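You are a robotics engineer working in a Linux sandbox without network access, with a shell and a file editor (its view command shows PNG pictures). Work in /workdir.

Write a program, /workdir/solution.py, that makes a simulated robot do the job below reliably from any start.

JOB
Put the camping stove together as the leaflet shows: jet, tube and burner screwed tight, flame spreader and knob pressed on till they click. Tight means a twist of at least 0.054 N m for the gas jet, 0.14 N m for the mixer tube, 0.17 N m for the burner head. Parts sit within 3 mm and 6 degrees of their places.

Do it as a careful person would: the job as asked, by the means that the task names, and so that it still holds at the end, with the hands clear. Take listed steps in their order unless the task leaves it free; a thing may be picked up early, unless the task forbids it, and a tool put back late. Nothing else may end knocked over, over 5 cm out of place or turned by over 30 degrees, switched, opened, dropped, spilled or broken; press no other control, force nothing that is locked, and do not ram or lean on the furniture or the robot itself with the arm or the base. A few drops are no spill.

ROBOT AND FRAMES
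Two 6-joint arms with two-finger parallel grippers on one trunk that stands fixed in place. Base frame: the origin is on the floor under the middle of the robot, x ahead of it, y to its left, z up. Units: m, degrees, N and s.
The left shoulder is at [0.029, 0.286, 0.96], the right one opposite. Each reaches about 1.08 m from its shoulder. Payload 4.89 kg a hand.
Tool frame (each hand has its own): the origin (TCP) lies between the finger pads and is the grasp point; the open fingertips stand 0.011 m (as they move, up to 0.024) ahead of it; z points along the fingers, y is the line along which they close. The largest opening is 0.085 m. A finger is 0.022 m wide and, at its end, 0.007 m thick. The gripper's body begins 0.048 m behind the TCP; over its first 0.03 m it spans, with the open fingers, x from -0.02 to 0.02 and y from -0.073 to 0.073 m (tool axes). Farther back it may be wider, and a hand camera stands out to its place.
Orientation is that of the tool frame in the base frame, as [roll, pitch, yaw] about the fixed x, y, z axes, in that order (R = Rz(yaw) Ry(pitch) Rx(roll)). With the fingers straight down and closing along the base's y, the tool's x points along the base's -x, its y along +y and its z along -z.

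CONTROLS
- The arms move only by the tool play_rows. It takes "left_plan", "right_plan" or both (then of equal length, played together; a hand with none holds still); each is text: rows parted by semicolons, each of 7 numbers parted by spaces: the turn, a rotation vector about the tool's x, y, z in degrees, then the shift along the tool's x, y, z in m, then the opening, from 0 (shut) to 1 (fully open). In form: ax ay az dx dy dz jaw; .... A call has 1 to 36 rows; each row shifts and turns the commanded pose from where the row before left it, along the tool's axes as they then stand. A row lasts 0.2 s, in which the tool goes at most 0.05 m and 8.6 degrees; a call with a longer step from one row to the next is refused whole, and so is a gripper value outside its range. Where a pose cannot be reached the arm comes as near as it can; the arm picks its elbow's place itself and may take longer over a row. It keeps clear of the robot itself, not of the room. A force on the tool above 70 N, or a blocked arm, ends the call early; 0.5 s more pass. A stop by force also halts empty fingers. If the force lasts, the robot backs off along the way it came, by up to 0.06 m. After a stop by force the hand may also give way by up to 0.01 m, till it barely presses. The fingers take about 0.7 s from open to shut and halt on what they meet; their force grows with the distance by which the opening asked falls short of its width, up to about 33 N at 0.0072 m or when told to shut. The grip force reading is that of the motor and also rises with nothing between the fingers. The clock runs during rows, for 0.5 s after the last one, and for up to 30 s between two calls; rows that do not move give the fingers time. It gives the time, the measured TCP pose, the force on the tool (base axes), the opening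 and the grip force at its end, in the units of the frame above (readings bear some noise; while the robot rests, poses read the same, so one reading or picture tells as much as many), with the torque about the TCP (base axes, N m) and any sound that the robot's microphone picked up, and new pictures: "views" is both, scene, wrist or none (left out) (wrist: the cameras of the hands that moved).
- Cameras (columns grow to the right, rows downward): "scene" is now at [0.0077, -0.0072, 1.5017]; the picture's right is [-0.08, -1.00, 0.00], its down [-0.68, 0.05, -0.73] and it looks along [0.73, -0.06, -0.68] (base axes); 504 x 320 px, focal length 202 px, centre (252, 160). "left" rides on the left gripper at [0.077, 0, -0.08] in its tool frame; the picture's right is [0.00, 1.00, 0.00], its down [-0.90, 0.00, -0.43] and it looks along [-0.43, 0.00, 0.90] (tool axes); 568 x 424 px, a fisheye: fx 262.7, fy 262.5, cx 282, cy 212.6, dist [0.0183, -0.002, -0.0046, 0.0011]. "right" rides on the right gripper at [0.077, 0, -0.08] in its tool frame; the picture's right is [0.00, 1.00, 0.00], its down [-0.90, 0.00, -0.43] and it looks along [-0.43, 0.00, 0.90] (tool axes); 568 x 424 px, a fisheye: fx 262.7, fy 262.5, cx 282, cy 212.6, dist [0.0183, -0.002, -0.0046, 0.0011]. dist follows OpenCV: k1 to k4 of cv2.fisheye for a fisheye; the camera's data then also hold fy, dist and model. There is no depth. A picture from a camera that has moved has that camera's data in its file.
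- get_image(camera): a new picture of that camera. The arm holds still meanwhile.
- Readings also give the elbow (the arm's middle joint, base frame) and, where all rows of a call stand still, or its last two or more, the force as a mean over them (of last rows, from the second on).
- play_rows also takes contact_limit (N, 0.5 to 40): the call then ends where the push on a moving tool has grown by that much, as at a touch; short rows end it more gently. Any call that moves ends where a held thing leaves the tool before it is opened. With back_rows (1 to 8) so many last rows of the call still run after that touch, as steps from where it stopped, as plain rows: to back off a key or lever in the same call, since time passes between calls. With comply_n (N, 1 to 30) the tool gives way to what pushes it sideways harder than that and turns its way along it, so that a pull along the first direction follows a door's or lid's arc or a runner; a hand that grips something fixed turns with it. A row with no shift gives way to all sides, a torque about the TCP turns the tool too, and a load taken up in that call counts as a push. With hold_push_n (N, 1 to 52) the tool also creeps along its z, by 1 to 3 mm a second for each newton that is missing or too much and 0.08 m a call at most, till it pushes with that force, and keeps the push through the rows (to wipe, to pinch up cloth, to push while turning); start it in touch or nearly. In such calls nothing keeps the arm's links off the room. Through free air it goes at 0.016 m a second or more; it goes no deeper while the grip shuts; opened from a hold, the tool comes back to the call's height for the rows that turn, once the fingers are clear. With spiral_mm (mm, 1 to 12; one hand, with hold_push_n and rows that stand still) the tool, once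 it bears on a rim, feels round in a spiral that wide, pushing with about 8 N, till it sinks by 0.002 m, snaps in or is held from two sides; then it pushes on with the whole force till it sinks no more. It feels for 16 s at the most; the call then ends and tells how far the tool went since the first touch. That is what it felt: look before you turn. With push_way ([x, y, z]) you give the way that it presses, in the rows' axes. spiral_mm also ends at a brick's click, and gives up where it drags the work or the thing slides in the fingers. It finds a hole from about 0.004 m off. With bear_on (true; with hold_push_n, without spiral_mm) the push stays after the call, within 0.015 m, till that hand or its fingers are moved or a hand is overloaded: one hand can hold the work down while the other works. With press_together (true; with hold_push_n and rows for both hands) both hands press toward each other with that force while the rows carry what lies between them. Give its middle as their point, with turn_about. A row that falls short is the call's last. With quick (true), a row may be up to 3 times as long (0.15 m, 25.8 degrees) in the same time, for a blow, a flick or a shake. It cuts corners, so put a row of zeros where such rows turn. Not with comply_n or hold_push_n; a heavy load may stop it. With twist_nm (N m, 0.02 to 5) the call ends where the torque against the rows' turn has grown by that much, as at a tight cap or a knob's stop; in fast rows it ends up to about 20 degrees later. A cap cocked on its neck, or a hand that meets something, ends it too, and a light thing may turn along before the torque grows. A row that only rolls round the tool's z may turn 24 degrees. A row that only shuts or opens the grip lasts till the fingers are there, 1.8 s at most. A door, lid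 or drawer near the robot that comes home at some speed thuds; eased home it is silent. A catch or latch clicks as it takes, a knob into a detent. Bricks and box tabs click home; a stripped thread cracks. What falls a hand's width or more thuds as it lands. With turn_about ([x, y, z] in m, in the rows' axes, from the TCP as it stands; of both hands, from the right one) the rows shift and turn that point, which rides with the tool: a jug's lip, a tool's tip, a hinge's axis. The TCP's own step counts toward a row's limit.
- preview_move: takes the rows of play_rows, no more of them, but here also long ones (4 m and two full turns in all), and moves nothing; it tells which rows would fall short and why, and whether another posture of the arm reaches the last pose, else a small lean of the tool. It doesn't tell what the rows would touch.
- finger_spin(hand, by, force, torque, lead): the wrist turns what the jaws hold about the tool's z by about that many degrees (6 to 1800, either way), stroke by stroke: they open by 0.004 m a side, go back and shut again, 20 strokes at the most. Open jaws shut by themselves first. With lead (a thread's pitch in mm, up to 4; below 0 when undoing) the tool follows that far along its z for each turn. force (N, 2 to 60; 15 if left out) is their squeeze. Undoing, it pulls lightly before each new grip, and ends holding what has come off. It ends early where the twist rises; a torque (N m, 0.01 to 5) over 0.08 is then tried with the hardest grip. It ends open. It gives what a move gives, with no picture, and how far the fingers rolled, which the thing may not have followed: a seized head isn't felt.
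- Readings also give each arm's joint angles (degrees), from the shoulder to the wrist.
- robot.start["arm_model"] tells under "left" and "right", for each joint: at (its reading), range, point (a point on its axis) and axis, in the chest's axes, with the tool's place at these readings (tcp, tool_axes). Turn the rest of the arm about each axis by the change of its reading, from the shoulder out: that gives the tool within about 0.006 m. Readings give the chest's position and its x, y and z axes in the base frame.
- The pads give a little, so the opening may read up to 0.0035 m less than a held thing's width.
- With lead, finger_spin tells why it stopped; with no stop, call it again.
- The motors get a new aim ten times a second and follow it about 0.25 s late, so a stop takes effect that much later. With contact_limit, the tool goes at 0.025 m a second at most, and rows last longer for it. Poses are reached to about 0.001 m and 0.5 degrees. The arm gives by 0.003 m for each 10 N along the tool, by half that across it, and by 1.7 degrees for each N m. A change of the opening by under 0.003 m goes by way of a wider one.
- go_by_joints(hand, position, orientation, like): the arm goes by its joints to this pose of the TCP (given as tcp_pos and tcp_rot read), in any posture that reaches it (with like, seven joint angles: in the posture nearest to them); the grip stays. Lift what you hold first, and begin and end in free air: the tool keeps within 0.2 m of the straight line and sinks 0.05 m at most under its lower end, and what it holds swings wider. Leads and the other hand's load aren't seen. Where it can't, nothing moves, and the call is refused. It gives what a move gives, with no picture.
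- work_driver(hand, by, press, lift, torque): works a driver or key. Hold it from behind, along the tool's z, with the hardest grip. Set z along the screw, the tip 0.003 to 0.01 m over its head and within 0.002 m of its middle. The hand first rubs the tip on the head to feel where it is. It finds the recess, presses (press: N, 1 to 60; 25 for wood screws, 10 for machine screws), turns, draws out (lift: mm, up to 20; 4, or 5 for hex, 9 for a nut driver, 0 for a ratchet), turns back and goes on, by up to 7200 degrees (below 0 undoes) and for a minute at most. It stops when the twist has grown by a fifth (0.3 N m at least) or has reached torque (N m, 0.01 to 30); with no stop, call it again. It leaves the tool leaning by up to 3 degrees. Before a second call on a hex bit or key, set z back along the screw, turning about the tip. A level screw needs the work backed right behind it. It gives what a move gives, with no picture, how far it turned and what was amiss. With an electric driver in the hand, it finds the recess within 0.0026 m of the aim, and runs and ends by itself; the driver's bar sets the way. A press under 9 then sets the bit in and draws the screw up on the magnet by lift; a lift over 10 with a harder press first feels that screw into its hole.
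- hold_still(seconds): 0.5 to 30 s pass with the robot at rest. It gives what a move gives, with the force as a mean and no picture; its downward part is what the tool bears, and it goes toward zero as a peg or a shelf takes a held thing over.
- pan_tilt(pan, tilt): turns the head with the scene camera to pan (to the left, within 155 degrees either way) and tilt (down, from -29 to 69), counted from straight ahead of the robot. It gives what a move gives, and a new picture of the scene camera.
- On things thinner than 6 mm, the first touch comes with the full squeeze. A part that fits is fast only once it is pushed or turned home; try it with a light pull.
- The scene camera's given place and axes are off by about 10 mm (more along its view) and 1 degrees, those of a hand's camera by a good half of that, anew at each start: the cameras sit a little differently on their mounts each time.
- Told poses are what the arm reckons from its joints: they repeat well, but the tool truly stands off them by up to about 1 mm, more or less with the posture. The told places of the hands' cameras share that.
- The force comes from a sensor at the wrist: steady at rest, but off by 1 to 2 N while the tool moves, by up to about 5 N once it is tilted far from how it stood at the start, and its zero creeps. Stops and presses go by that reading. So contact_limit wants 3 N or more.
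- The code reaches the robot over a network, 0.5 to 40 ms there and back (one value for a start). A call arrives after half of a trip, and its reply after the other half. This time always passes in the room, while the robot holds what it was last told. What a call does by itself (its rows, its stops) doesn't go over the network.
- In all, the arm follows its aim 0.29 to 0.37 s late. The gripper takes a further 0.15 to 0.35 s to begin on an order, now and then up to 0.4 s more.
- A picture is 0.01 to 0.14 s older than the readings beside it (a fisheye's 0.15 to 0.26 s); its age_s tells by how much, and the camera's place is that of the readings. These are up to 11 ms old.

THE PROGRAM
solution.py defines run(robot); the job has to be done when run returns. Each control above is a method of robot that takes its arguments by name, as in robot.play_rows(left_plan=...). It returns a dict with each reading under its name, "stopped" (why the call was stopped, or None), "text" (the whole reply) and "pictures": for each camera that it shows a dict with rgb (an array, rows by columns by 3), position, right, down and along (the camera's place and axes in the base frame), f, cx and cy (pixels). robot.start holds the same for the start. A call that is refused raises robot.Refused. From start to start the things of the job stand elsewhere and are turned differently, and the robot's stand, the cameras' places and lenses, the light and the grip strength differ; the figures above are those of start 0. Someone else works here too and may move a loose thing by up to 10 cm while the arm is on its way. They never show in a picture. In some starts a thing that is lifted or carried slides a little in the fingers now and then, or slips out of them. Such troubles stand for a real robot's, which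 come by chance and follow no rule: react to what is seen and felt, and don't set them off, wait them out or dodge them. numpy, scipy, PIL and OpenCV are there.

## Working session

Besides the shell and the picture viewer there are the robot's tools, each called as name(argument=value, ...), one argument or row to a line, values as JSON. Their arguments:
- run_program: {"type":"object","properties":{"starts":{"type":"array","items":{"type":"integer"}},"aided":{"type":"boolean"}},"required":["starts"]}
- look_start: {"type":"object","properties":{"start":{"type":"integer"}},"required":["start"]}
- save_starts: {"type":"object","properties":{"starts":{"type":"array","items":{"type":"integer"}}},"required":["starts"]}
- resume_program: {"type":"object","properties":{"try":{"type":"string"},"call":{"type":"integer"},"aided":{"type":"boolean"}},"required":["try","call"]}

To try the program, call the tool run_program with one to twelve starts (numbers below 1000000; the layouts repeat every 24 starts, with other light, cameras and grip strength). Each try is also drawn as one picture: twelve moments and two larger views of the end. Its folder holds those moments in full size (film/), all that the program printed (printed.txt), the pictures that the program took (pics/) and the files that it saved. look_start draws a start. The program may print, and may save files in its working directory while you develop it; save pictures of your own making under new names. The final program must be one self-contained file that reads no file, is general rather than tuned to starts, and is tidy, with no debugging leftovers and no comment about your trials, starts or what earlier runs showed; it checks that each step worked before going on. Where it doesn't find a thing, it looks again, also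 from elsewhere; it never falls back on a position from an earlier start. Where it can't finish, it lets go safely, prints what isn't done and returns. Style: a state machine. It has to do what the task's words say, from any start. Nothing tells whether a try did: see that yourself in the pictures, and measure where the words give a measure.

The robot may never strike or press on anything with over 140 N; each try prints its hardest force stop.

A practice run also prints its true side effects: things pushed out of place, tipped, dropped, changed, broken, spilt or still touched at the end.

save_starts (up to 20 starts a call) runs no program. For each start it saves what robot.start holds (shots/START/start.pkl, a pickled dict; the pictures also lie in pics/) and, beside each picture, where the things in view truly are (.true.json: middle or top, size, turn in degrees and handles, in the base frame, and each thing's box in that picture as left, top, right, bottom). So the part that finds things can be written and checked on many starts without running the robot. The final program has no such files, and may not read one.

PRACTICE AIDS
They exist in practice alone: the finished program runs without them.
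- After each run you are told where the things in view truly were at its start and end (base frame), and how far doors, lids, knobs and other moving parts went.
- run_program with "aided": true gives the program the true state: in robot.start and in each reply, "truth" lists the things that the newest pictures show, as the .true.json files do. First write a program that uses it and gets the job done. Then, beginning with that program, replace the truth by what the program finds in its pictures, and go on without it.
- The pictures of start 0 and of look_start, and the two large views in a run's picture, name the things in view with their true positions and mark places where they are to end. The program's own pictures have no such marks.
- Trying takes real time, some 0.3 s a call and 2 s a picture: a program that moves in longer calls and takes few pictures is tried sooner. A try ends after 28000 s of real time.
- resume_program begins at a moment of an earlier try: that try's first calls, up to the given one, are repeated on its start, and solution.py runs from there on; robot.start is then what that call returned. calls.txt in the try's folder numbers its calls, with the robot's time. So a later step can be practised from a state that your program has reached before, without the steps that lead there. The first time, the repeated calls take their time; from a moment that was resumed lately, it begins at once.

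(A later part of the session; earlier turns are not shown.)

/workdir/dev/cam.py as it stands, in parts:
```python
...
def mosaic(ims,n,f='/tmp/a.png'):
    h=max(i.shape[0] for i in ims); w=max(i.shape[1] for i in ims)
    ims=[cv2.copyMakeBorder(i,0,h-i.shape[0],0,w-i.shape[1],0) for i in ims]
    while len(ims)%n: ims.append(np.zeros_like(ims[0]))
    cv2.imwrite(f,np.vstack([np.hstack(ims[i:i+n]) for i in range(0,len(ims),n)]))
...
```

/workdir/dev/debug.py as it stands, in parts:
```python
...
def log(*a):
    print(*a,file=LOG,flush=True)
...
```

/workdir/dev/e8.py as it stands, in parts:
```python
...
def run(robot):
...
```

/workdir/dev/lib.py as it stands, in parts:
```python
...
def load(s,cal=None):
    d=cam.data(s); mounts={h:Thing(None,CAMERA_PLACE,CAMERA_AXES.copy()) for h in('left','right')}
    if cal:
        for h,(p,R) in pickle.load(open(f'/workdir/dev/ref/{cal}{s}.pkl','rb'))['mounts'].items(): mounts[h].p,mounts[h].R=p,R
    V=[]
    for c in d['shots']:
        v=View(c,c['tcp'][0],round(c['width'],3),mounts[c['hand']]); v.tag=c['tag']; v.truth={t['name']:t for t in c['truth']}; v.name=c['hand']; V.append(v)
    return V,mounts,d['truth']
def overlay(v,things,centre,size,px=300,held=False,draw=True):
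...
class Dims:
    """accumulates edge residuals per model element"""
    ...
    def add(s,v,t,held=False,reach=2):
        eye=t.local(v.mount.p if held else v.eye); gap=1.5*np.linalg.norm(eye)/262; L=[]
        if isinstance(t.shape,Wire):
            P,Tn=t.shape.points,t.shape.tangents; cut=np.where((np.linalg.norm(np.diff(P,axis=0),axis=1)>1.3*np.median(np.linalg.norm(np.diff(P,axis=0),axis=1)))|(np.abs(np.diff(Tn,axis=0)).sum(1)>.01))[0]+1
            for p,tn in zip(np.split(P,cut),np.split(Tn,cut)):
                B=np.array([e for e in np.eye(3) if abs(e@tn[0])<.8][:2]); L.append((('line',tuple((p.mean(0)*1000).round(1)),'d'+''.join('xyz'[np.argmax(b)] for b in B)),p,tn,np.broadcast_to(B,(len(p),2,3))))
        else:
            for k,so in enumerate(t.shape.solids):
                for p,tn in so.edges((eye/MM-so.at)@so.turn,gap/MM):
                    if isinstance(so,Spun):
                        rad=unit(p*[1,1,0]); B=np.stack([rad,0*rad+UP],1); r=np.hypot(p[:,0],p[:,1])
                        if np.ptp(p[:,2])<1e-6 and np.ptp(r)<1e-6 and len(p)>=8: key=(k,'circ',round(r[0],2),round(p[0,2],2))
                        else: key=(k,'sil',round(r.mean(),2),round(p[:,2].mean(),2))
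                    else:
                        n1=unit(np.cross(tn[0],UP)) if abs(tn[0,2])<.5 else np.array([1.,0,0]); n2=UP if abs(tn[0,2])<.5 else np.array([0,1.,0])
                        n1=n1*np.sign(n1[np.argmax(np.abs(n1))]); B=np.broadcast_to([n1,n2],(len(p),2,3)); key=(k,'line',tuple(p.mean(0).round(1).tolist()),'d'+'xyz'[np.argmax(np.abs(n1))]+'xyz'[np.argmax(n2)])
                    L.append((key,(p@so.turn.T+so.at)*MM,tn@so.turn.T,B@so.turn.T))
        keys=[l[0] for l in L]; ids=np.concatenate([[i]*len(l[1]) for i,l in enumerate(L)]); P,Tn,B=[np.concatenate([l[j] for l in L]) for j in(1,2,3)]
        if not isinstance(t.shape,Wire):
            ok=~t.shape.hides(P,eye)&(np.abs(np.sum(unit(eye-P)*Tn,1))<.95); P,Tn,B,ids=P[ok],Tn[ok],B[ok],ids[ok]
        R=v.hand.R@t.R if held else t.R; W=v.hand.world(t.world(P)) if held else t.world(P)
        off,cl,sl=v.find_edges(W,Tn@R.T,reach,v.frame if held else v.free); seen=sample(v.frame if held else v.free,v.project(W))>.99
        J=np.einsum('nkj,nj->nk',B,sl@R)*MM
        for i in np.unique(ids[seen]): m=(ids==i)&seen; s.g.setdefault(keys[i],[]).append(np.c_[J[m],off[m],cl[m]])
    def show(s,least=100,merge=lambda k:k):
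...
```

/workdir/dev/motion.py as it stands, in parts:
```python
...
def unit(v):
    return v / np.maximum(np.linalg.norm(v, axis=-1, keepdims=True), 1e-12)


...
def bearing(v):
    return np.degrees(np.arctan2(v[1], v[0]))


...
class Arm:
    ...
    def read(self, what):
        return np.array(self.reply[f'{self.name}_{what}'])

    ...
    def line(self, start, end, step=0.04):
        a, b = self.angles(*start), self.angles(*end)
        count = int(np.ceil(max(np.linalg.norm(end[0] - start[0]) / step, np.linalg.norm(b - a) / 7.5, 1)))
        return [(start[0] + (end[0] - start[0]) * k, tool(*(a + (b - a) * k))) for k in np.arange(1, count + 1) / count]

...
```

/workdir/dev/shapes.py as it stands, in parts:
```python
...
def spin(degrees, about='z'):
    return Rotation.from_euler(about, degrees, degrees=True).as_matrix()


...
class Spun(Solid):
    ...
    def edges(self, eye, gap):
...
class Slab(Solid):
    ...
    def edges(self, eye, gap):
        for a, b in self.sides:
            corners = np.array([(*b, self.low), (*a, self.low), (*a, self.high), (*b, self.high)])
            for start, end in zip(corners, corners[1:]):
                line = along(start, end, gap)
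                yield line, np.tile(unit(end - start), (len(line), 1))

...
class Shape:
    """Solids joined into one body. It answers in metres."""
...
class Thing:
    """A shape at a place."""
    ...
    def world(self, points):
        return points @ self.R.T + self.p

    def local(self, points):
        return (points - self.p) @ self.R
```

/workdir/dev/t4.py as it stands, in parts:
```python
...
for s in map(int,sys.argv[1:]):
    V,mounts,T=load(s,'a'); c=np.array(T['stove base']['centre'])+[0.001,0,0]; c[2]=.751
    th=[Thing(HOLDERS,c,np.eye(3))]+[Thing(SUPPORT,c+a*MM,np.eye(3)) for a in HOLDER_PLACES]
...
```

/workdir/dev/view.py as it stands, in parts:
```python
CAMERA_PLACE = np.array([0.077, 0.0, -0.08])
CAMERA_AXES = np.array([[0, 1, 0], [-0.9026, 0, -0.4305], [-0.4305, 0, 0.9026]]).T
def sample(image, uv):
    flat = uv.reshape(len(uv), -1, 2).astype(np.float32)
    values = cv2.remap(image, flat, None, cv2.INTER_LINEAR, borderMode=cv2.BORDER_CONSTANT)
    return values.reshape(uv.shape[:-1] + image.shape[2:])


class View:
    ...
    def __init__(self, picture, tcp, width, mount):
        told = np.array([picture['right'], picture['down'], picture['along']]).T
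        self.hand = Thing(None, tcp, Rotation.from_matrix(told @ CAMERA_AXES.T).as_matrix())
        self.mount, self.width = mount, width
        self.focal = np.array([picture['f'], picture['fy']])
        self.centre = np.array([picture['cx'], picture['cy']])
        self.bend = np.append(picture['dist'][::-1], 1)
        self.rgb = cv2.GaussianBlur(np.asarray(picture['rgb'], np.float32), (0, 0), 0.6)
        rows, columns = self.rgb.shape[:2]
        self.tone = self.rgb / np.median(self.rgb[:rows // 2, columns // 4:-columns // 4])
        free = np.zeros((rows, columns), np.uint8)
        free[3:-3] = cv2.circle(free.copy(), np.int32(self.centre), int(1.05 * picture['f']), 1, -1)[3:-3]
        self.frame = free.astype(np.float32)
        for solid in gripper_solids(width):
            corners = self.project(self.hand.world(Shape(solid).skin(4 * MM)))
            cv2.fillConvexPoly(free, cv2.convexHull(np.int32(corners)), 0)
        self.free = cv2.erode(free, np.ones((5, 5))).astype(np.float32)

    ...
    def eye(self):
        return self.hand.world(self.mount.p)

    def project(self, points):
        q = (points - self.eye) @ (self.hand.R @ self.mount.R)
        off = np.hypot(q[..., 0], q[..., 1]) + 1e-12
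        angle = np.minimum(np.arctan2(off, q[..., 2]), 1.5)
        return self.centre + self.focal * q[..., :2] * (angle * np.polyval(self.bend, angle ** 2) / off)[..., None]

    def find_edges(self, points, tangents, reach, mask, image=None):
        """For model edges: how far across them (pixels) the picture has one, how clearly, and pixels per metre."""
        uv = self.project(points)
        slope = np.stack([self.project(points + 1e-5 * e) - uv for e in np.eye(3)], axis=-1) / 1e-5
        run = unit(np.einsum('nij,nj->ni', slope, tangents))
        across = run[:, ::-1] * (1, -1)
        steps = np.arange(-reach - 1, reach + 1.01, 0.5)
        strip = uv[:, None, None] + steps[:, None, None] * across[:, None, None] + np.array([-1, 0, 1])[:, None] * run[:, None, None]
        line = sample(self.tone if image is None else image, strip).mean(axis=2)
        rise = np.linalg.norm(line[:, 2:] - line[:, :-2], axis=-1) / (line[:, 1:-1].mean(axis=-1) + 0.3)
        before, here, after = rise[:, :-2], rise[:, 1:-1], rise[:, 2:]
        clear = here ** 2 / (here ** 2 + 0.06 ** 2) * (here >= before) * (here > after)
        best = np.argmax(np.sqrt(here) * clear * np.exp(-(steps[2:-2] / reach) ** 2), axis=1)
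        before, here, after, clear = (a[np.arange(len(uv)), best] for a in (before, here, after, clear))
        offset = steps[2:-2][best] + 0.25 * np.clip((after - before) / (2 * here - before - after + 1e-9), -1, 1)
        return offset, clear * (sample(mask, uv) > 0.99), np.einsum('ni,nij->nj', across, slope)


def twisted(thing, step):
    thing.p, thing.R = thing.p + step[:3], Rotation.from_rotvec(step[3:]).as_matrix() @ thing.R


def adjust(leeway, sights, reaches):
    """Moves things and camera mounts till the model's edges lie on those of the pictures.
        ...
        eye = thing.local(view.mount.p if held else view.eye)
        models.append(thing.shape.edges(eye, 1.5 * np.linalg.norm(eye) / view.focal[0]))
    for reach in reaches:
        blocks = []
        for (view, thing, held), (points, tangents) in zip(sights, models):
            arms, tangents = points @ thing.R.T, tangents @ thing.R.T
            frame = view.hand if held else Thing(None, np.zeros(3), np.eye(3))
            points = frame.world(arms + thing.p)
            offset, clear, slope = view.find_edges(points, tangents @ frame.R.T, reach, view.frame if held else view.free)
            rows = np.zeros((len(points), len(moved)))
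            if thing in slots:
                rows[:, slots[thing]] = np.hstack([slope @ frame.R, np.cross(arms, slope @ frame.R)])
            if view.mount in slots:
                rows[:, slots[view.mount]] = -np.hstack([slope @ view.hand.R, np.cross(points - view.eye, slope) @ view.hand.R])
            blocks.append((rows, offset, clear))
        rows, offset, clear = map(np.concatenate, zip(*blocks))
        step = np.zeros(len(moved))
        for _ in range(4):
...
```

View /tmp/a.png

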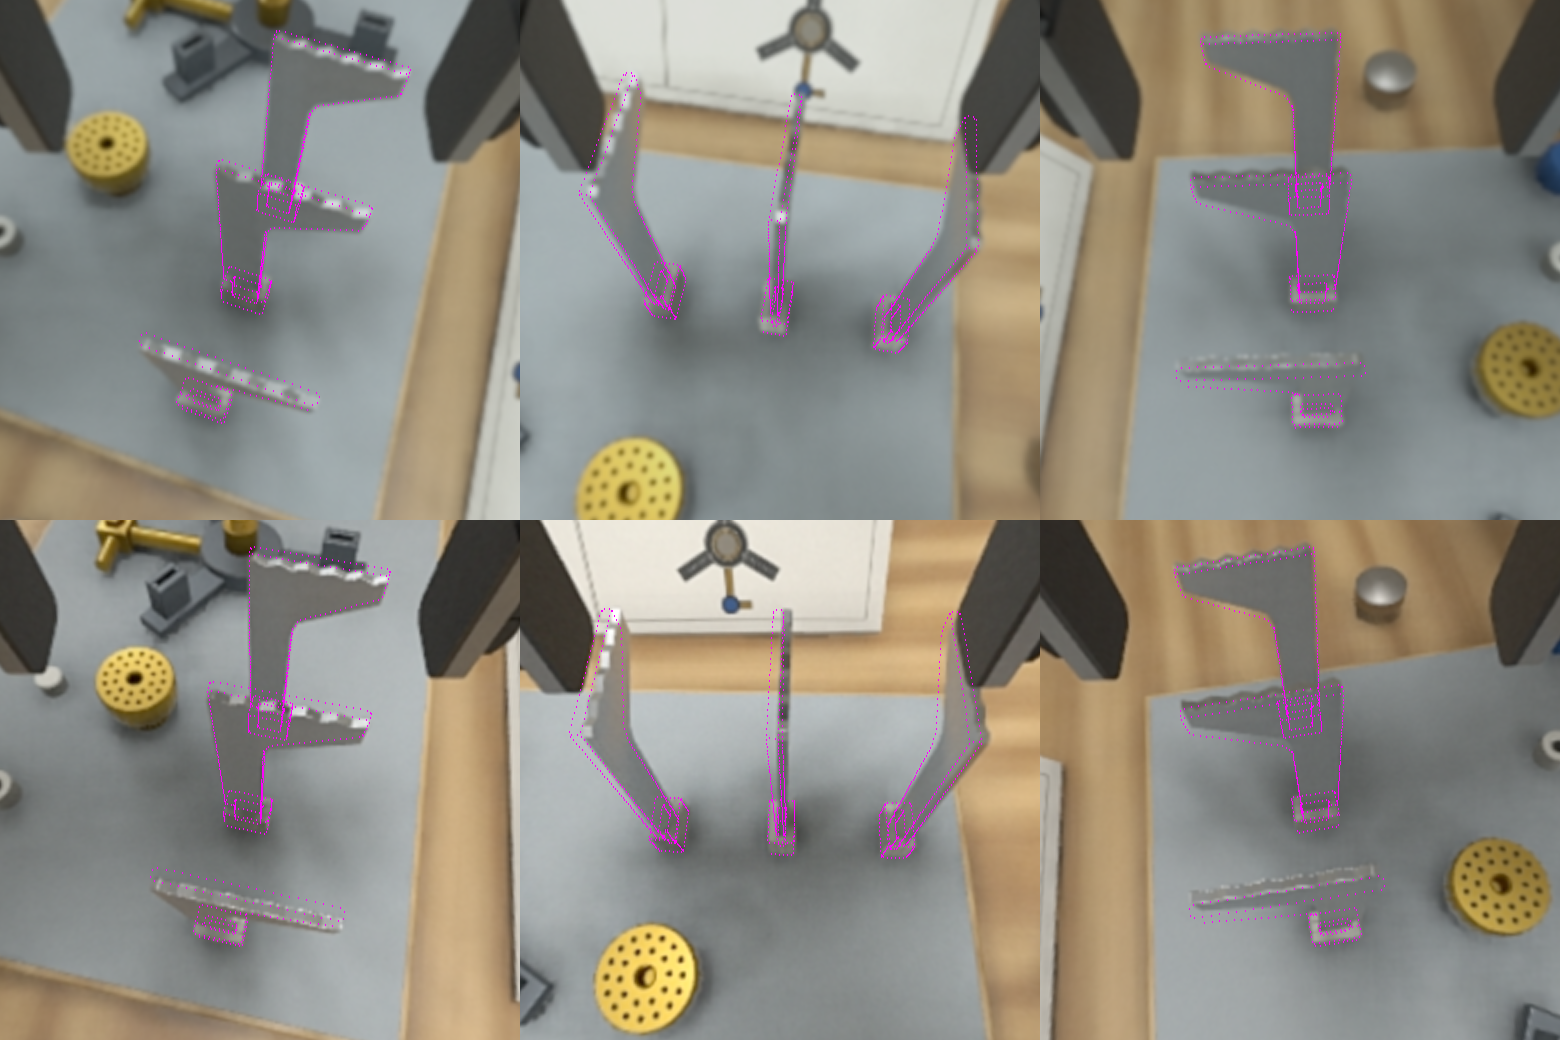

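```bash
cd /workdir/dev; export OMP_NUM_THREADS=1 OPENBLAS_NUM_THREADS=1; cat > t5.py <<'E'
from lib import *
for s in map(int,sys.argv[1:]):
    V,mounts,T=load(s,'a'); c=np.array(T['stove base']['centre'])+[0.001,0,0]; c[2]=.751
    th=[Thing(MAT,c,np.eye(3)),Thing(PEGS,c,np.eye(3)),Thing(BASE,c+[.005,0,0],np.eye(3))]
    out=[]
    for h in('left','right'):
        W=[v for v in V if v.name==h]; m=mounts[h]; tot=np.zeros(14)
        M=[(v,t,*t.shape.edges(t.local(v.eye),1.5*np.linalg.norm(v.eye-t.p)/262)) for v in W for t in th]
        f0=W[0].focal.copy()
        for it,reach in enumerate((3,2,2,2,2)):
            B=[]
            for v,t,P,Tn in M:
                P=t.world(P); off,cl,sl=v.find_edges(P,Tn,reach,v.free)
                uv=v.project(P); J=np.stack([v.project(P+1e-5*e)-uv for e in np.eye(3)],-1)/1e-5; run=unit(np.einsum('nij,nj->ni',J,Tn)); ac=run[:,::-1]*(1,-1)
                r=uv-v.centre; a2=(r**2).sum(1)/262**2
                rows=np.c_[-sl@v.hand.R,-np.cross(P-v.eye,sl)@v.hand.R,(ac*r).sum(1),ac,(ac*r).sum(1)*a2,ac[:,1]*r[:,1],sl]
                B.append((rows,off,cl))
            A,o,cl=map(np.concatenate,zip(*B)); x=np.zeros(14)
            K=1/np.array([.02]*6+[.05,10,10,.05,.01,.001,.001,.001])**2
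            for _ in range(5):
                w=cl/(1+((o-A@x)/(.15*reach+.25))**2)**2; x=np.linalg.solve(A.T*w@A+np.diag(K),A.T@(w*o)-K*tot)
            if it==0: w0=(cl/(1+(o/.55)**2)**2).sum()
            tot+=x; twisted(m,x[:6])
            for v in W: v.focal=v.focal*(1+x[6])*[1,1+x[10]]; v.centre=v.centre+x[7:9]; v.bend=v.bend+[0,0,0,x[9],0]
            for t in th: t.p=t.p+x[11:]
        print(s,h,'f%',(tot[6]*100).round(2),'c',tot[7:9],'k1%',(tot[9]*100).round(2),'asp%',(tot[10]*100).round(2),'w',tot[11:]*1000,'m',tot[:3]*1000,'gain',round(w.sum()/w0,2),round(w.sum()/cl.sum(),2),f0,flush=True)
E
python t5.py 0 6 20 21 & python t5.py 22 3 11 19; wait
```

```text
0 left f% -1.55 c [0.68 1.27] k1% 0.56 asp% 0.5 w [ 0.81 -0.34 -0.23] m [-1.21 -0.51  1.15] gain 1.31 0.34 [262.7 262.5]
22 left f% -0.2 c [-0.15 -0.41] k1% 0.01 asp% 0.05 w [-0.59 -0.1  -0.76] m [ 0.05 -0.61  0.66] gain 1.24 0.49 [262.7 262.5]
0 right f% 0.19 c [-0.5  -0.35] k1% -0.16 asp% -0.13 w [-0.54 -0.44  0.66] m [ 0.61  0.44 -1.23] gain 1.4 0.48 [262.7 262.5]
22 right f% -0.05 c [-2.18 -0.18] k1% 0.07 asp% 0.06 w [0.17 0.65 0.84] m [ 2.57  0.83 -1.6 ] gain 1.86 0.38 [262.7 262.5]
6 left f% -1.69 c [-2.11 -0.74] k1% 1.1 asp% 0.06 w [-0.34  0.24 -0.  ] m [-0.86  0.33  2.95] gain 1.19 0.25 [262.7 262.5]
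3 left f% 0.22 c [-0.39  0.29] k1% -0.23 asp% -0.09 w [-0.16 -0.04  0.73] m [ 0.11  0.05 -0.8 ] gain 1.05 0.49 [262.7 262.5]
6 right f% 0.24 c [-1.36 -0.12] k1% -0.06 asp% 0.02 w [ 0.36 -0.03 -0.01] m [ 2.98 -0.22 -2.75] gain 1.72 0.41 [262.7 262.5]
3 right f% 0.03 c [-0.97 -1.02] k1% -0.09 asp% -0.03 w [ 0.11 -0.25 -1.19] m [ 0.3  -0.12  0.36] gain 1.23 0.41 [262.7 262.5]
11 left f% -0.14 c [0.51 0.04] k1% -0.14 asp% -0.02 w [ 0.12 -0.13  0.51] m [ 0.74 -0.76 -0.59] gain 1.33 0.48 [262.7 262.5]
20 left f% -0.13 c [-0.55 -0.35] k1% 0.02 asp% -0.1 w [-0.18  0.2  -1.17] m [ 0.22 -0.1   1.55] gain 1.09 0.4 [262.7 262.5]
20 right f% 0.27 c [-0.87  0.44] k1% -0.05 asp% -0.13 w [ 0.48  1.13 -0.31] m [-1.25  0.71 -1.85] gain 1.61 0.47 [262.7 262.5]
11 right f% 0.05 c [-0.92 -0.57] k1% -0.03 asp% -0.11 w [ 0.03  0.07 -0.05] m [ 0.34  0.28 -1.15] gain 1.28 0.49 [262.7 262.5]
21 left f% -0.89 c [1.31 2.05] k1% -0.07 asp% 0.18 w [-0.86  0.33  0.13] m [ 0.24  0.18 -0.01] gain 1.54 0.33 [262.7 262.5]
19 left f% -0.13 c [-0.32 -0.24] k1% 0.03 asp% -0.01 w [-0.18  0.07  1.04] m [-0.05 -0.2  -0.73] gain 1.06 0.48 [262.7 262.5]
21 right f% 0.35 c [-0.98 -0.29] k1% -0.13 asp% -0.14 w [ 1.28  1.04 -0.28] m [ 1.81  0.19 -2.56] gain 1.9 0.4 [262.7 262.5]
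19 right f% 0.03 c [-1.53 -0.89] k1% -0.01 asp% -0.04 w [0.08 0.54 0.07] m [ 0.82 -0.   -1.78] gain 1.37 0.43 [262.7 262.5]
```

```bash
cd /workdir/dev; export OMP_NUM_THREADS=1 OPENBLAS_NUM_THREADS=1; cat > t6.py <<'E'
from lib import *
s=int(sys.argv[1]); h=sys.argv[2]
V,mounts,T=load(s,'a'); c=np.array(T['stove base']['centre'])+[0.001,0,0]; c[2]=.751
th=[Thing(MAT,c,np.eye(3)),Thing(PEGS,c,np.eye(3)),Thing(BASE,c+[.005,0,0],np.eye(3))]
ims=[]
for v in [v for v in V if v.name==h and v.tag=='survey'][2:6]:
    im=cv2.resize(np.clip((v.tone**.8)*150,0,255).astype(np.uint8)[:,:,::-1],None,fx=1.6,fy=1.6,interpolation=cv2.INTER_CUBIC)
    for t in th[:1]:
        P,Tn=t.shape.edges(t.local(v.eye),.002); P=t.world(P); off,cl,sl=v.find_edges(P,Tn,4,v.free)
        uv=v.project(P); J=np.stack([v.project(P+1e-5*e)-uv for e in np.eye(3)],-1)/1e-5; run=unit(np.einsum('nij,nj->ni',J,Tn)); ac=run[:,::-1]*(1,-1)
        for u,a,o,k in zip(uv,ac,off,cl):
            if k>.2: cv2.line(im,np.int32((u+.5)*1.6),np.int32((u+.5)*1.6+a*o*15),(0,0,255),1)
    ims.append(im)
mosaic(ims,2)
E
python t6.py 6 left
```

```text
(no output)
```

View /tmp/a.png

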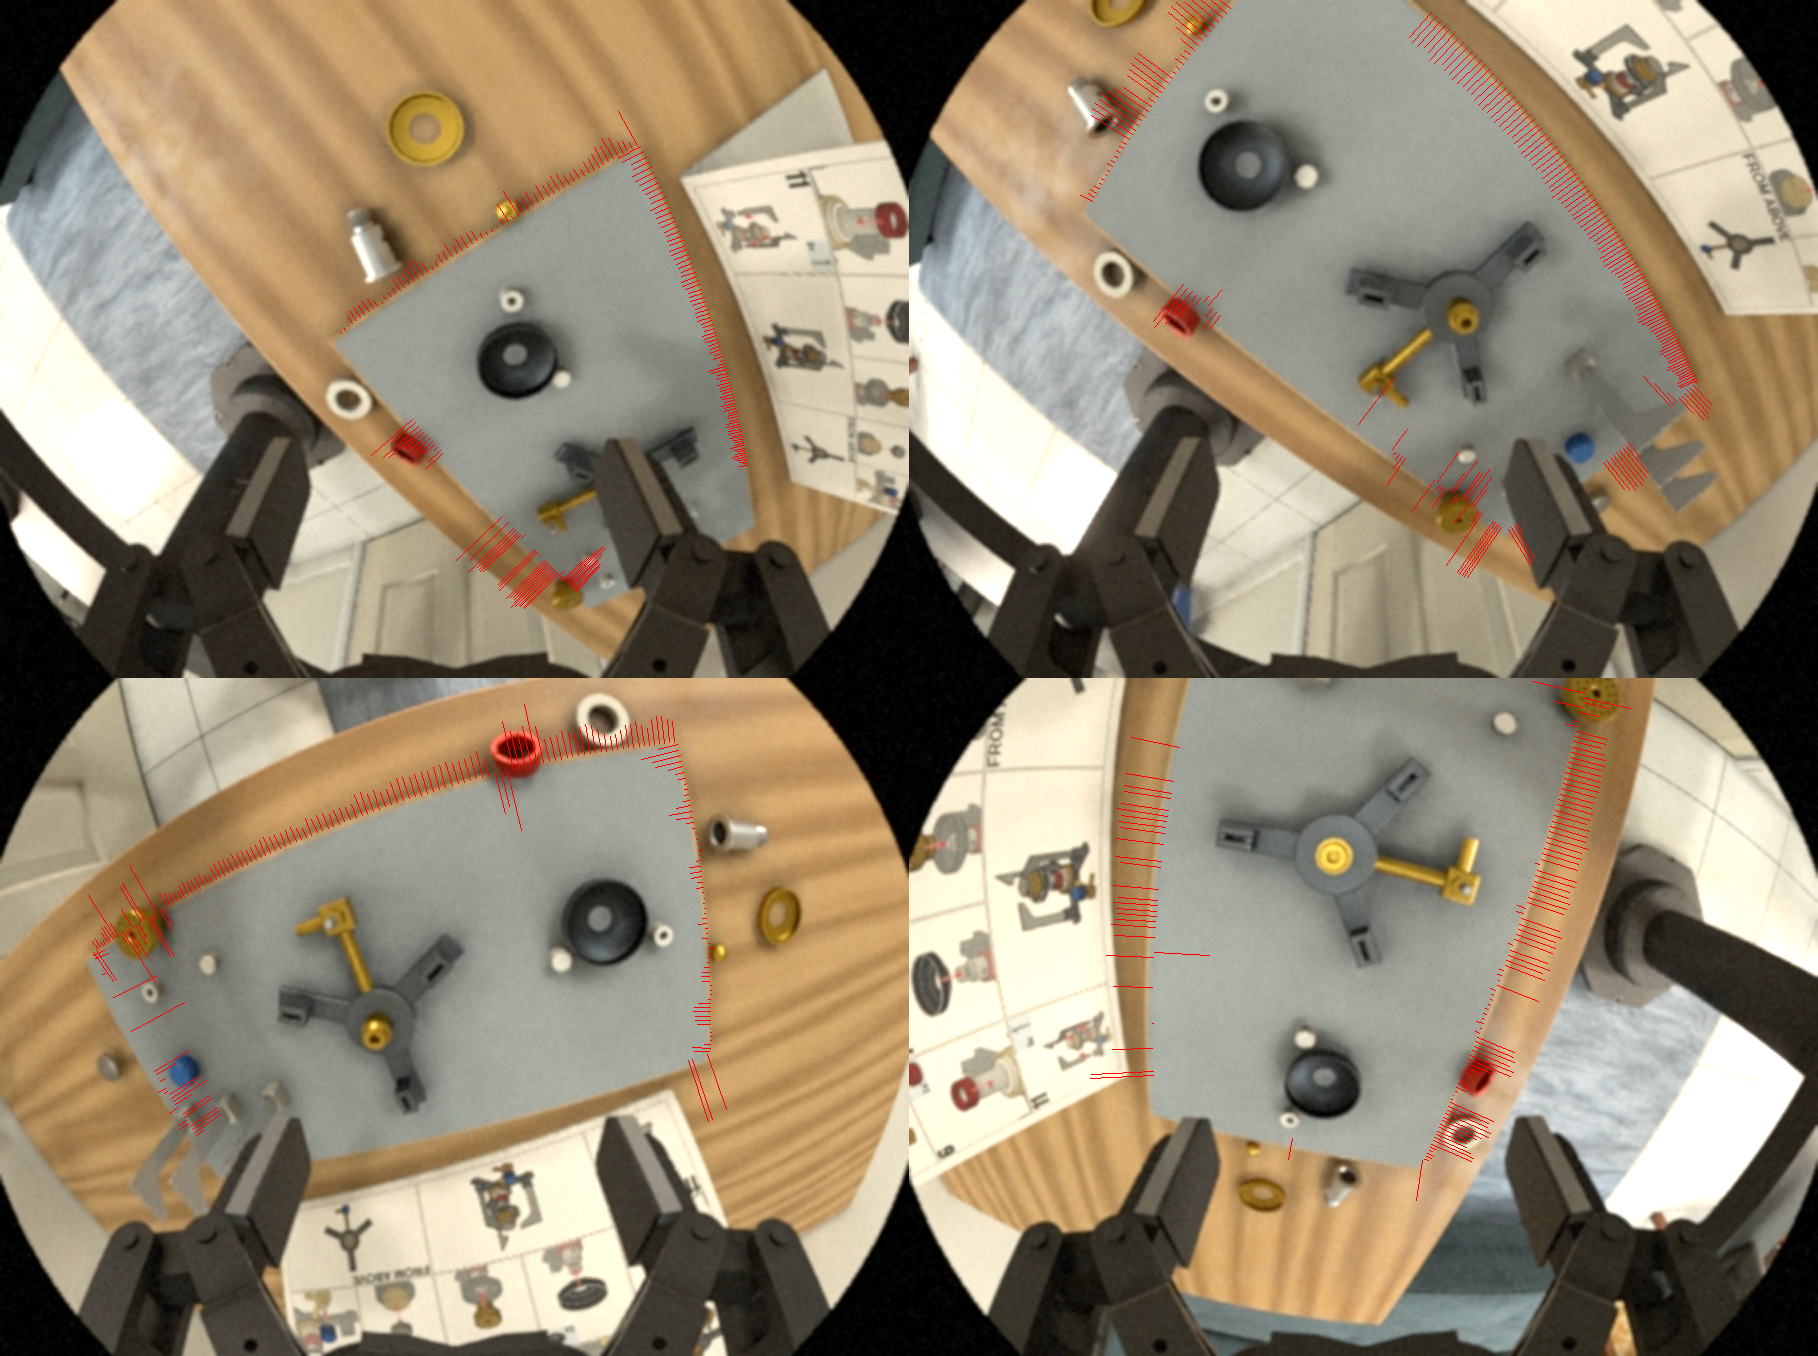

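```bash
cd /workdir/dev; export OMP_NUM_THREADS=1 OPENBLAS_NUM_THREADS=1; python - <<'E'
import re
s=open('view.py').read()
s=s.replace("""        free = np.zeros((rows, columns), np.uint8)
""","""        self.warmth = np.log((self.rgb[..., :1] + 4) / (self.rgb[..., 2:] + 4))
        free = np.zeros((rows, columns), np.uint8)
""")
s=s.replace("def find_edges(self, points, tangents, reach, mask, image=None):","def find_edges(self, points, tangents, reach, mask, wood=False):")
s=s.replace("""        line = sample(self.tone if image is None else image, strip).mean(axis=2)
        rise = np.linalg.norm(line[:, 2:] - line[:, :-2], axis=-1) / (line[:, 1:-1].mean(axis=-1) + 0.3)
""","""        line = sample(self.warmth if wood else self.tone, strip).mean(axis=2)
        if wood:
            rise = np.maximum(line[:, :-2, 0] - line[:, 2:, 0], 0)
        else:
            rise = np.linalg.norm(line[:, 2:] - line[:, :-2], axis=-1) / (line[:, 1:-1].mean(axis=-1) + 0.3)
""")
s=s.replace("view.frame if held else view.free)\n","view.frame if held else view.free, thing.shape is MAT)\n")
open('view.py','w').write(s)
s=open('lib.py').read()
s=s.replace("v.frame if held else v.free); seen","v.frame if held else v.free,t.shape is MAT); seen")
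open('lib.py','w').write(s)
E
cat > see.py <<'E'


BENCH_HEIGHT = 0.75
BENCH_X, BENCH_Y = (0.48, 1.2), (-0.6, 0.6)


def bench_grid(cell, z):
    x, y = np.meshgrid(np.arange(*BENCH_X, cell), np.arange(*BENCH_Y, cell), indexing='ij')
    return np.stack([x, y, np.full_like(x, z)], axis=-1)


def find_board(views):
    """The kit's board: a grey rectangle with wood all round it."""
    cell = 0.005
    grid = bench_grid(cell, BENCH_HEIGHT)
    seen = [sample(view.free, view.project(grid)) for view in views]
    warmth = sum(s * sample(view.warmth, view.project(grid))[..., 0] for s, view in zip(seen, views))
    warmth = np.where(sum(seen) > 0.5, warmth / (sum(seen) + 1e-6), np.sum(warmth) / np.sum(seen))
    window = np.moveaxis(np.mgrid[-64:65, -64:65], 0, -1) * cell
    best = -np.inf, None
    for yaw in range(-40, 41, 4):
        outside = np.max(np.abs(window @ spin(yaw)[:2, :2]) - MAT_CORNERS[2, :2] * MM, axis=-1)
        kernel = np.sign(outside) * (np.abs(outside) < 0.03)
        score = cv2.filter2D(warmth.astype(np.float32), -1, np.float32(kernel - (kernel != 0) * kernel.sum() / np.abs(kernel).sum()))
        if score.max() > best[0]:
            best = score.max(), Thing(MAT, grid[np.unravel_index(score.argmax(), score.shape)], spin(yaw))
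    return best[1]
E
cat > t1.py <<'E'
from lib import *
LOOSE=[.012]*3+[.012]*3
for s in map(int,sys.argv[1:]):
    t0=time.time(); V,mounts,T=load(s); S=[v for v in V if v.tag=='survey']
    c=np.array(T['stove base']['centre'])+[0.001,0,0]; c[2]=.751
    mat=find_board(S); e0=(mat.p-c)*1000; t1=time.time()
    lee={m:LOOSE for m in mounts.values()}; lee[mat]=[.03,.03,.0001,1e-5,1e-5,.1]; mat.p[2]=.751
    w=adjust(lee,[(v,mat,False) for v in S],[30,20,12,8,5,3,2,2])
    print(s,e0,(mat.p-c)*1000,round(bearing(mat.R[:,0]),2),[np.r_[(m.p-CAMERA_PLACE)*1000,Rotation.from_matrix(m.R@CAMERA_AXES.T).as_rotvec(degrees=True)].round(1) for m in mounts.values()],w.sum().round(),round(time.time()-t1,1),flush=True)
    pickle.dump(dict(mounts={h:(m.p,m.R) for h,m in mounts.items()},board=(mat.p,mat.R)),open(f'ref/a{s}.pkl','wb'))
E
python t1.py $(seq 0 11) > /tmp/o1 & python t1.py $(seq 12 23) >/tmp/o2; wait; cat /tmp/o1 /tmp/o2 | sed 's/array//g; s/  */ /g'
```

```text
0 [ 0. 0. -1.] [ 0.79 -0.46 0. ] -0.07 [([-0.9, 12.1, 1.9, 0.1, 0.3, 0.5]), ([ 1.1, -3.1, 3. , -0.1, 0.1, 0. ])] 1737.0 0.4
1 [ 0. 0. -1.] [-0.17 -1.11 0. ] -0.02 [([-10.1, 7.6, 18.8, -0. , 0.6, -0.2]), ([ 3.2, 2.6, -6.2, 0.3, 0.7, -0.1])] 1376.0 0.4
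2 [ 0. 0. -1.] [-0.32 0.07 -0. ] 0.04 [([-1.7, 5. , 9.3, 0.5, 0.1, -0.6]), ([ 4.5, -5.9, -9.6, -0.4, -0.1, 0.2])] 1698.0 0.3
3 [-5. -5. -1.] [-0.07 -0.55 -0. ] -0.0 [([ 6.5, -0.3, -11.4, -0.3, 0.6, -0.2]), ([-0.2, -8.7, -5.5, 0. , 0.5, 0.2])] 1698.0 0.3
4 [-5. 0. -1.] [ 0.15 -0.1 -0. ] 0.02 [([-2.5, 1.7, -8.7, 0. , -0.8, 0.4]), ([-6.8, 8.4, 3.4, 0.1, -0.3, 0.2])] 1684.0 0.2
5 [ 0. 0. -1.] [ 0.34 -0.78 0. ] -0.02 [([-1.1, -2.1, 5.6, -0.7, 0.5, -0.5]), ([-1.1, 3.3, 5.2, -0. , 0.1, -0.4])] 1543.0 0.3
6 [ 0. 0. -1.] [-0.04 -0.07 -0. ] 0.08 [([1.8, 1. , 3.1, 0.1, 0.2, 0.3]), ([-6.9, -2.1, -3.6, 0.5, 0.2, -0.5])] 1444.0 0.3
7 [ 0. 0. -1.] [-0.31 -0.17 0. ] 0.02 [([-2. , -7.8, -0.7, 0.4, 0.5, -0.3]), ([-9.8, 4.8, 11.9, 0.2, 0.1, 0.2])] 1501.0 0.2
8 [ 0. 0. -1.] [ 0.82 -0.03 0. ] 0.1 [([-6.6, -1.7, 5.7, 0.3, -0. , 0.5]), ([-1.5, 3.6, -1.7, -0.3, 0.1, 0. ])] 1764.0 0.3
9 [ 0. 0. -1.] [ 0.09 -0.18 0. ] 0.01 [([-2.7, -2. , 3.7, 0. , -0. , 0.3]), ([-0.8, 6.1, -0.8, 1.1, 0.1, 0.4])] 1670.0 0.2
10 [ 0. 0. -1.] [-0.14 -0.27 -0. ] 0.07 [([ 3.3, -4.2, -2. , -0.4, -0.1, -0.5]), ([ 3.4, 8.5, -6.4, 0.4, -0.2, -0.3])] 1608.0 0.2
11 [ 0. -5. -1.] [0.37 0.06 0. ] 0.04 [([-6.1, -2.6, 1.9, 0.7, 0.8, 0.1]), ([-7.9, -2.5, 5.7, 0.1, 0.5, 0.3])] 1791.0 0.2
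12 [ 0. 0. -1.] [-0.62 -0.16 -0. ] 0.13 [([-5.5, -3.4, 4.6, -0.2, -0.1, -0.4]), ([ 1.5, -1.6, -6.8, 0. , -0.3, 0.3])] 1741.0 0.2
13 [ 0. 0. -1.] [-0.3 0.16 0. ] -0.01 [([-2.4, -3.8, 0.8, -0.3, 0. , 0.3]), ([-2.8, -0.5, 1.5, 0.4, -0.2, 0.1])] 1654.0 0.2
14 [ 0. 0. -1.] [ 0.16 -0.09 -0. ] 0.14 [([ 4.2, 1.3, -13.3, 0.2, 0.4, -0.2]), ([-4.9, 2. , -9.9, 0.4, 0.7, 0.3])] 1519.0 0.2
15 [ 0. 0. -1.] [ 0.03 -0.01 -0. ] 0.1 [([ 2.6, -3.6, 4.9, 0.1, 0.8, -0.1]), ([-1.4, 1. , -6.7, -0.4, 0.4, -0. ])] 1508.0 0.2
16 [ 0. 0. -1.] [ 0.37 -0.34 0. ] -0.0 [([-0. , 2.6, -7.4, 0. , -0.4, 0.3]), ([-3.5, -4.1, 6.1, -0.2, 0.3, -0.4])] 1651.0 0.2
17 [ 0. 0. -1.] [-0.12 0.07 0. ] 0.0 [([-8.7, 0.5, 9.1, 0.1, 0.4, -0.4]), ([-6.2, -0.9, 1.2, 0.2, -0.5, 0.1])] 1626.0 0.3
18 [-5. 0. -1.] [-0.15 -0.4 -0. ] 0.06 [([ -1.3, 1.7, -10.2, 0.6, 0.6, 0. ]), ([ 0.7, 3.5, -2. , 0.3, 0.5, -0.3])] 1671.0 0.3
19 [ 0. 0. -1.] [-0.2 0.41 -0. ] 0.07 [([ 1. , -7. , -1.4, 0. , 0.1, 0.2]), ([-5.2, 3.1, -3.4, 0.3, 0.5, 0.4])] 1824.0 0.3
20 [ 0. 5. -1.] [0.17 1.38 0. ] 0.11 [([-0.6, -2.1, 11. , -0.1, 0.5, -0.3]), ([-2.1, 5.5, 6.6, 0.1, 0.5, -0.9])] 1288.0 0.3
21 [ 0. 0. -1.] [ 0.28 -0.06 0. ] 0.23 [([ 4.5, -1.3, -7.7, 0.4, 0.5, -1. ]), ([-1.3, 0. , 8.4, 0.1, 0.1, -0. ])] 1319.0 0.3
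22 [ 0. 0. -1.] [-0.35 0.25 -0. ] 0.1 [([-0.8, -3.9, -7.7, -0.5, 0.7, 0.5]), ([-2.3, 5.2, -1.8, -0.5, -0.1, 0.1])] 1711.0 0.3
23 [ 0. 0. -1.] [0.02 0.69 0. ] -0.06 [([ 7.5, 5.4, -3.8, -0.2, -0.3, -0.5]), ([-3.3, 2.7, 4.6, -0.3, 0.5, -0.2])] 1515.0 0.3
```

```bash
cd /workdir/dev; export OMP_NUM_THREADS=1 OPENBLAS_NUM_THREADS=1; sed -i 's/v.find_edges(P,Tn,reach,v.free)/v.find_edges(P,Tn,reach,v.free,t.shape is MAT)/; s/(3,2,2,2,2)/(5,4,3,3,2,2,2)/; s/,f0,flush/,flush/' t5.py; python t5.py 0 6 20 21 1 > /tmp/o1 & python t5.py 22 3 11 19 7 >/tmp/o2; wait; cat /tmp/o1 /tmp/o2
```

```text
0 left f% 0.03 c [-0.36 -0.07] k1% -0.01 asp% -0.02 w [ 0.83 -0.35 -0.46] m [ 1.05 -0.56  0.79] gain 1.55 0.48
0 right f% 0.15 c [-0.62 -0.65] k1% -0.09 asp% -0.1 w [-0.55 -0.42  0.5 ] m [ 1.26 -0.86  0.45] gain 1.53 0.5
6 left f% 0.19 c [ 0.08 -1.26] k1% -0.22 asp% 0.02 w [-0.5  -0.46 -0.26] m [ 2.48 -0.82  0.87] gain 1.51 0.41
6 right f% 0.11 c [-1.61 -0.78] k1% -0.05 asp% -0.1 w [ 0.41  0.53 -0.05] m [ 2.1  -0.35  1.26] gain 1.55 0.46
20 left f% 0.05 c [-0.93 -0.59] k1% -0.03 asp% -0.1 w [-0.14  0.24 -0.78] m [0.02 0.43 0.92] gain 1.12 0.41
20 right f% 0.22 c [-1.18  0.64] k1% -0.02 asp% -0.15 w [ 0.44  1.07 -0.52] m [ 1.37 -0.95  2.08] gain 2.01 0.49
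21 left f% 0.07 c [-0.19  0.56] k1% -0.05 asp% -0.05 w [-0.52 -0.19 -0.02] m [ 0.15 -0.45 -0.19] gain 1.3 0.5
21 right f% 0.31 c [-1.23 -0.19] k1% -0.07 asp% -0.07 w [ 1.03  1.53 -0.32] m [ 1.02 -1.   -0.27] gain 2.04 0.42
1 left f% 0.18 c [-1.1 -0.2] k1% 0.04 asp% 0.01 w [-0.01 -1.08 -0.63] m [ 1.83 -0.41  1.12] gain 1.72 0.47
1 right f% 0.06 c [-0.77 -0.54] k1% -0.04 asp% -0.1 w [-0.34  1.2   0.08] m [ 1.56 -0.73  1.31] gain 1.88 0.5
22 left f% -0.17 c [-0.72 -0.38] k1% 0.03 asp% 0.09 w [-0.61 -0.04 -0.91] m [ 1.82 -0.53  2.54] gain 1.66 0.5
22 right f% 0.32 c [-1.28 -0.34] k1% -0.23 asp% -0.05 w [0.25 0.58 1.53] m [ 1.55 -0.71 -0.45] gain 1.68 0.43
3 left f% 0.21 c [-0.86  0.04] k1% -0.17 asp% -0.12 w [-0.2  -0.02  0.75] m [ 1.36 -0.9  -0.47] gain 1.41 0.5
3 right f% -0.04 c [-1.01 -1.05] k1% 0.03 asp% -0.06 w [ 0.03 -0.52 -0.49] m [ 0.61 -0.24  0.1 ] gain 1.32 0.45
11 left f% -0.03 c [-0.4  -0.29] k1% -0.17 asp% -0.01 w [ 0.13 -0.1   0.28] m [ 2.01 -1.04  0.88] gain 1.61 0.49
11 right f% 0.08 c [-0.68 -0.6 ] k1% 0.01 asp% -0.1 w [0.04 0.07 0.1 ] m [ 0.96 -0.5   0.02] gain 1.29 0.51
19 left f% -0.08 c [-1.08 -0.54] k1% 0.07 asp% -0.03 w [-0.21  0.09  0.47] m [ 1.18 -0.46  0.43] gain 1.36 0.5
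19 right f% 0.1 c [-1.44 -0.46] k1% 0.05 asp% -0.02 w [0.03 0.47 0.19] m [ 1.38 -0.75 -0.61] gain 1.31 0.48
7 left f% -0.09 c [-0.6  -0.34] k1% 0.0 asp% -0.01 w [-0.29 -0.2   0.87] m [ 1.99 -0.62  0.42] gain 1.51 0.46
7 right f% -0.01 c [-0.92 -1.06] k1% -0.06 asp% -0.07 w [-0.26  0.11 -0.02] m [ 0.98 -0.8  -0.05] gain 1.36 0.43
```

```bash
cd /workdir/dev; export OMP_NUM_THREADS=1 OPENBLAS_NUM_THREADS=1; sed -i "s/self.centre = np.array(\[picture\['cx'\], picture\['cy'\]\])/self.centre = np.array([picture['cx'], picture['cy']]) - 0.5/" view.py
cat > t2.py <<'E'
from lib import *
LOOSE=[.012]*3+[.012]*3
D=[Dims() for _ in range(5)]
for s in range(int(sys.argv[1]),24,2):
    V,mounts,T=load(s,'a'); c=np.array(T['stove base']['centre'])+[0.001,0,0]; c[2]=.751
    out={}
    for h,m in mounts.items():
        W=[v for v in V if v.name==h]
        mat=Thing(MAT,c,np.eye(3)); pegs=Thing(PEGS,c,np.eye(3)); base=Thing(BASE,c+[.005,0,0],np.eye(3))
        class B(Shape): pass
        whole=Thing(Shape(*PEGS.solids,*[__import__('copy').copy(x) for x in BASE.solids]),c,np.eye(3))
        for x in whole.shape.solids[4:]: x.at=x.at+[5,0,0]
        adjust({m:LOOSE,mat:[.002]*3+[.002]*3,whole:[.002]*3+[.002]*3},[(v,t,False) for v in W for t in (mat,whole)],[4,3,2,2])
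        mat.p,mat.R=whole.p,whole.R
        for v in W[::2]:
            D[0].add(v,mat); D[1].add(v,Thing(PEGS,whole.p,whole.R)); D[2].add(v,Thing(OPEN_FINGERS,np.zeros(3),np.eye(3)),True,3); D[3].add(v,Thing(HOLDERS,whole.p,whole.R))
        out[h]=(whole.p,whole.R)
    pickle.dump(dict(mounts={h:(m.p,m.R) for h,m in mounts.items()},board=out),open(f'ref/b{s}.pkl','wb'))
pickle.dump([d.g for d in D],open(f'/tmp/D{sys.argv[1]}.pkl','wb'))
E
python t2.py 0 & python t2.py 1; wait; cat > /tmp/v.py <<'E'
import sys; sys.path.insert(0,'/workdir/dev')
from lib import *
G=[pickle.load(open(f'/tmp/D{k}.pkl','rb')) for k in (0,1)]
for i,(a,b) in enumerate(zip(*G)):
    D=Dims(); D.g={k:a.get(k,[])+b.get(k,[]) for k in {*a,*b}}; D.show(300,(lambda k:k[1:]) if i==3 else (lambda k:k)); print()
V,mounts,T=load(11,'b'); f=Thing(OPEN_FINGERS,np.zeros(3),np.eye(3))
mosaic([overlay(V[i],[f],np.array([0,y,-.008]),.06,400,True) for i in (2,3,9) for y in(.045,-.045)],3)
E
python /tmp/v.py
```

```text
('line', ((-126.0), (-0.0), (0.0)), 'dxz') n 39841 d [-0.1  -1.04] q 0.49
('line', ((0.0), (-246.0), (0.0)), 'dyz') n 16562 d [-0.1  -0.27] q 0.49
('line', ((0.0), (246.0), (0.0)), 'dyz') n 17584 d [ 0.08 -0.72] q 0.54
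('line', ((126.0), (0.0), (0.0)), 'dxz') n 34448 d [-0.2   0.31] q 0.52

(0, 'circ', (2.6), (11.2)) n 2906 d [-0.07 -0.33] q 0.6
(0, 'circ', (7.1), (0.0)) n 4445 d [-0.12 -0.2 ] q 0.46
(0, 'circ', (7.1), (11.2)) n 7607 d [0.11 0.15] q 0.69
(0, 'sil', (2.6), (5.6)) n 582 d [-0.09 -0.  ] q 0.62
(0, 'sil', (7.1), (5.6)) n 3660 d [-0.17 -0.  ] q 0.44
(1, 'circ', (6.9), (0.0)) n 5225 d [-0.04 -0.24] q 0.46
(1, 'circ', (6.9), (8.2)) n 9146 d [0.05 0.25] q 0.63
(1, 'sil', (6.9), (4.1)) n 3119 d [-0.15 -0.  ] q 0.39
(2, 'circ', (6.9), (0.0)) n 4637 d [-0.01 -0.22] q 0.47
(2, 'circ', (6.9), (8.2)) n 8244 d [0.02 0.16] q 0.64
(2, 'sil', (6.9), (4.1)) n 2883 d [-0.24  0.  ] q 0.4
(3, 'circ', (2.7), (11.2)) n 2965 d [ 0.02 -0.38] q 0.61
(3, 'circ', (8.1), (0.0)) n 4959 d [-0.18 -0.3 ] q 0.47
(3, 'circ', (8.1), (11.2)) n 8563 d [0.15 0.11] q 0.71
(3, 'sil', (2.7), (5.6)) n 575 d [0.06 0.  ] q 0.6
(3, 'sil', (8.1), (5.6)) n 3297 d [-0.14  0.  ] q 0.47

('line', ((-11.0), (-42.6), (-8.5)), 'dxy') n 31104 d [ 0.11 -0.18] q 0.69
('line', ((-11.0), (42.6), (-8.5)), 'dxy') n 31104 d [0.03 0.46] q 0.71
('line', ((0.0), (-42.6), (7.2)), 'dyz') n 23040 d [0.63 1.28] q 0.25
('line', ((0.0), (42.6), (7.2)), 'dyz') n 23040 d [-0.8   0.99] q 0.35
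('line', ((11.0), (-44.0), (-8.0)), 'dxy') n 32256 d [-0.28 -0.13] q 0.75
('line', ((11.0), (-46.6), (7.2)), 'dxz') n 5184 d [-0.42  1.13] q 0.33
('line', ((11.0), (-49.3), (3.5)), 'dxy') n 5760 d [-0.16  0.2 ] q 0.61
('line', ((11.0), (44.0), (-8.0)), 'dxy') n 32256 d [0.19 0.06] q 0.8
('line', ((11.0), (46.6), (7.2)), 'dxz') n 5184 d [0.09 0.51] q 0.33
('line', ((11.0), (49.3), (3.5)), 'dxy') n 5760 d [ 0.08 -0.15] q 0.64

('line', (-10.0, -0.0, 0.0), 'dxz') n 5399 d [ 0.13 -0.06] q 0.39
('line', (-10.0, -5.7, 9.0), 'dxy') n 7452 d [ 0.38 -0.25] q 0.42
('line', (-10.0, 0.0, 18.0), 'dxz') n 5778 d [-0.2  -0.83] q 0.32
('line', (-10.0, 5.7, 9.0), 'dxy') n 7721 d [0.48 0.35] q 0.3
('line', (-6.5, -2.0, 9.0), 'dxy') n 473 d [-0.23  1.65] q 0.26
('line', (-6.5, 0.0, 18.0), 'dxz') n 2018 d [-0.29 -0.12] q 0.4
('line', (0.0, -2.0, 0.0), 'dyz') n 550 d [0.95 1.9 ] q 0.21
('line', (0.0, -2.0, 18.0), 'dyz') n 6546 d [ 0.04 -0.93] q 0.23
('line', (0.0, -5.7, 0.0), 'dyz') n 3658 d [-0.38  0.25] q 0.41
('line', (0.0, -5.7, 18.0), 'dyz') n 10043 d [-0.35 -0.82] q 0.27
('line', (0.0, 2.0, 0.0), 'dyz') n 437 d [ 0.8  -1.49] q 0.18
('line', (0.0, 2.0, 18.0), 'dyz') n 6554 d [ 0.11 -0.15] q 0.45
('line', (0.0, 5.7, 0.0), 'dyz') n 7374 d [ 0.12 -0.3 ] q 0.4
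('line', (0.0, 5.7, 18.0), 'dyz') n 10143 d [ 0.4  -1.13] q 0.4
('line', (10.0, -0.0, 18.0), 'dxz') n 5718 d [ 0.09 -0.63] q 0.29
('line', (10.0, -5.7, 9.0), 'dxy') n 3342 d [-0.22 -0.08] q 0.35
('line', (10.0, 0.0, 0.0), 'dxz') n 918 d [0.02 0.59] q 0.25
('line', (10.0, 5.7, 9.0), 'dxy') n 5928 d [-0.03 -0.03] q 0.33
('line', (6.5, -2.0, 9.0), 'dxy') n 2109 d [0.13 0.86] q 0.23
('line', (6.5, 0.0, 18.0), 'dxz') n 1994 d [-0.01  0.15] q 0.35
('line', (6.5, 2.0, 9.0), 'dxy') n 1683 d [0.94 0.21] q 0.19
```

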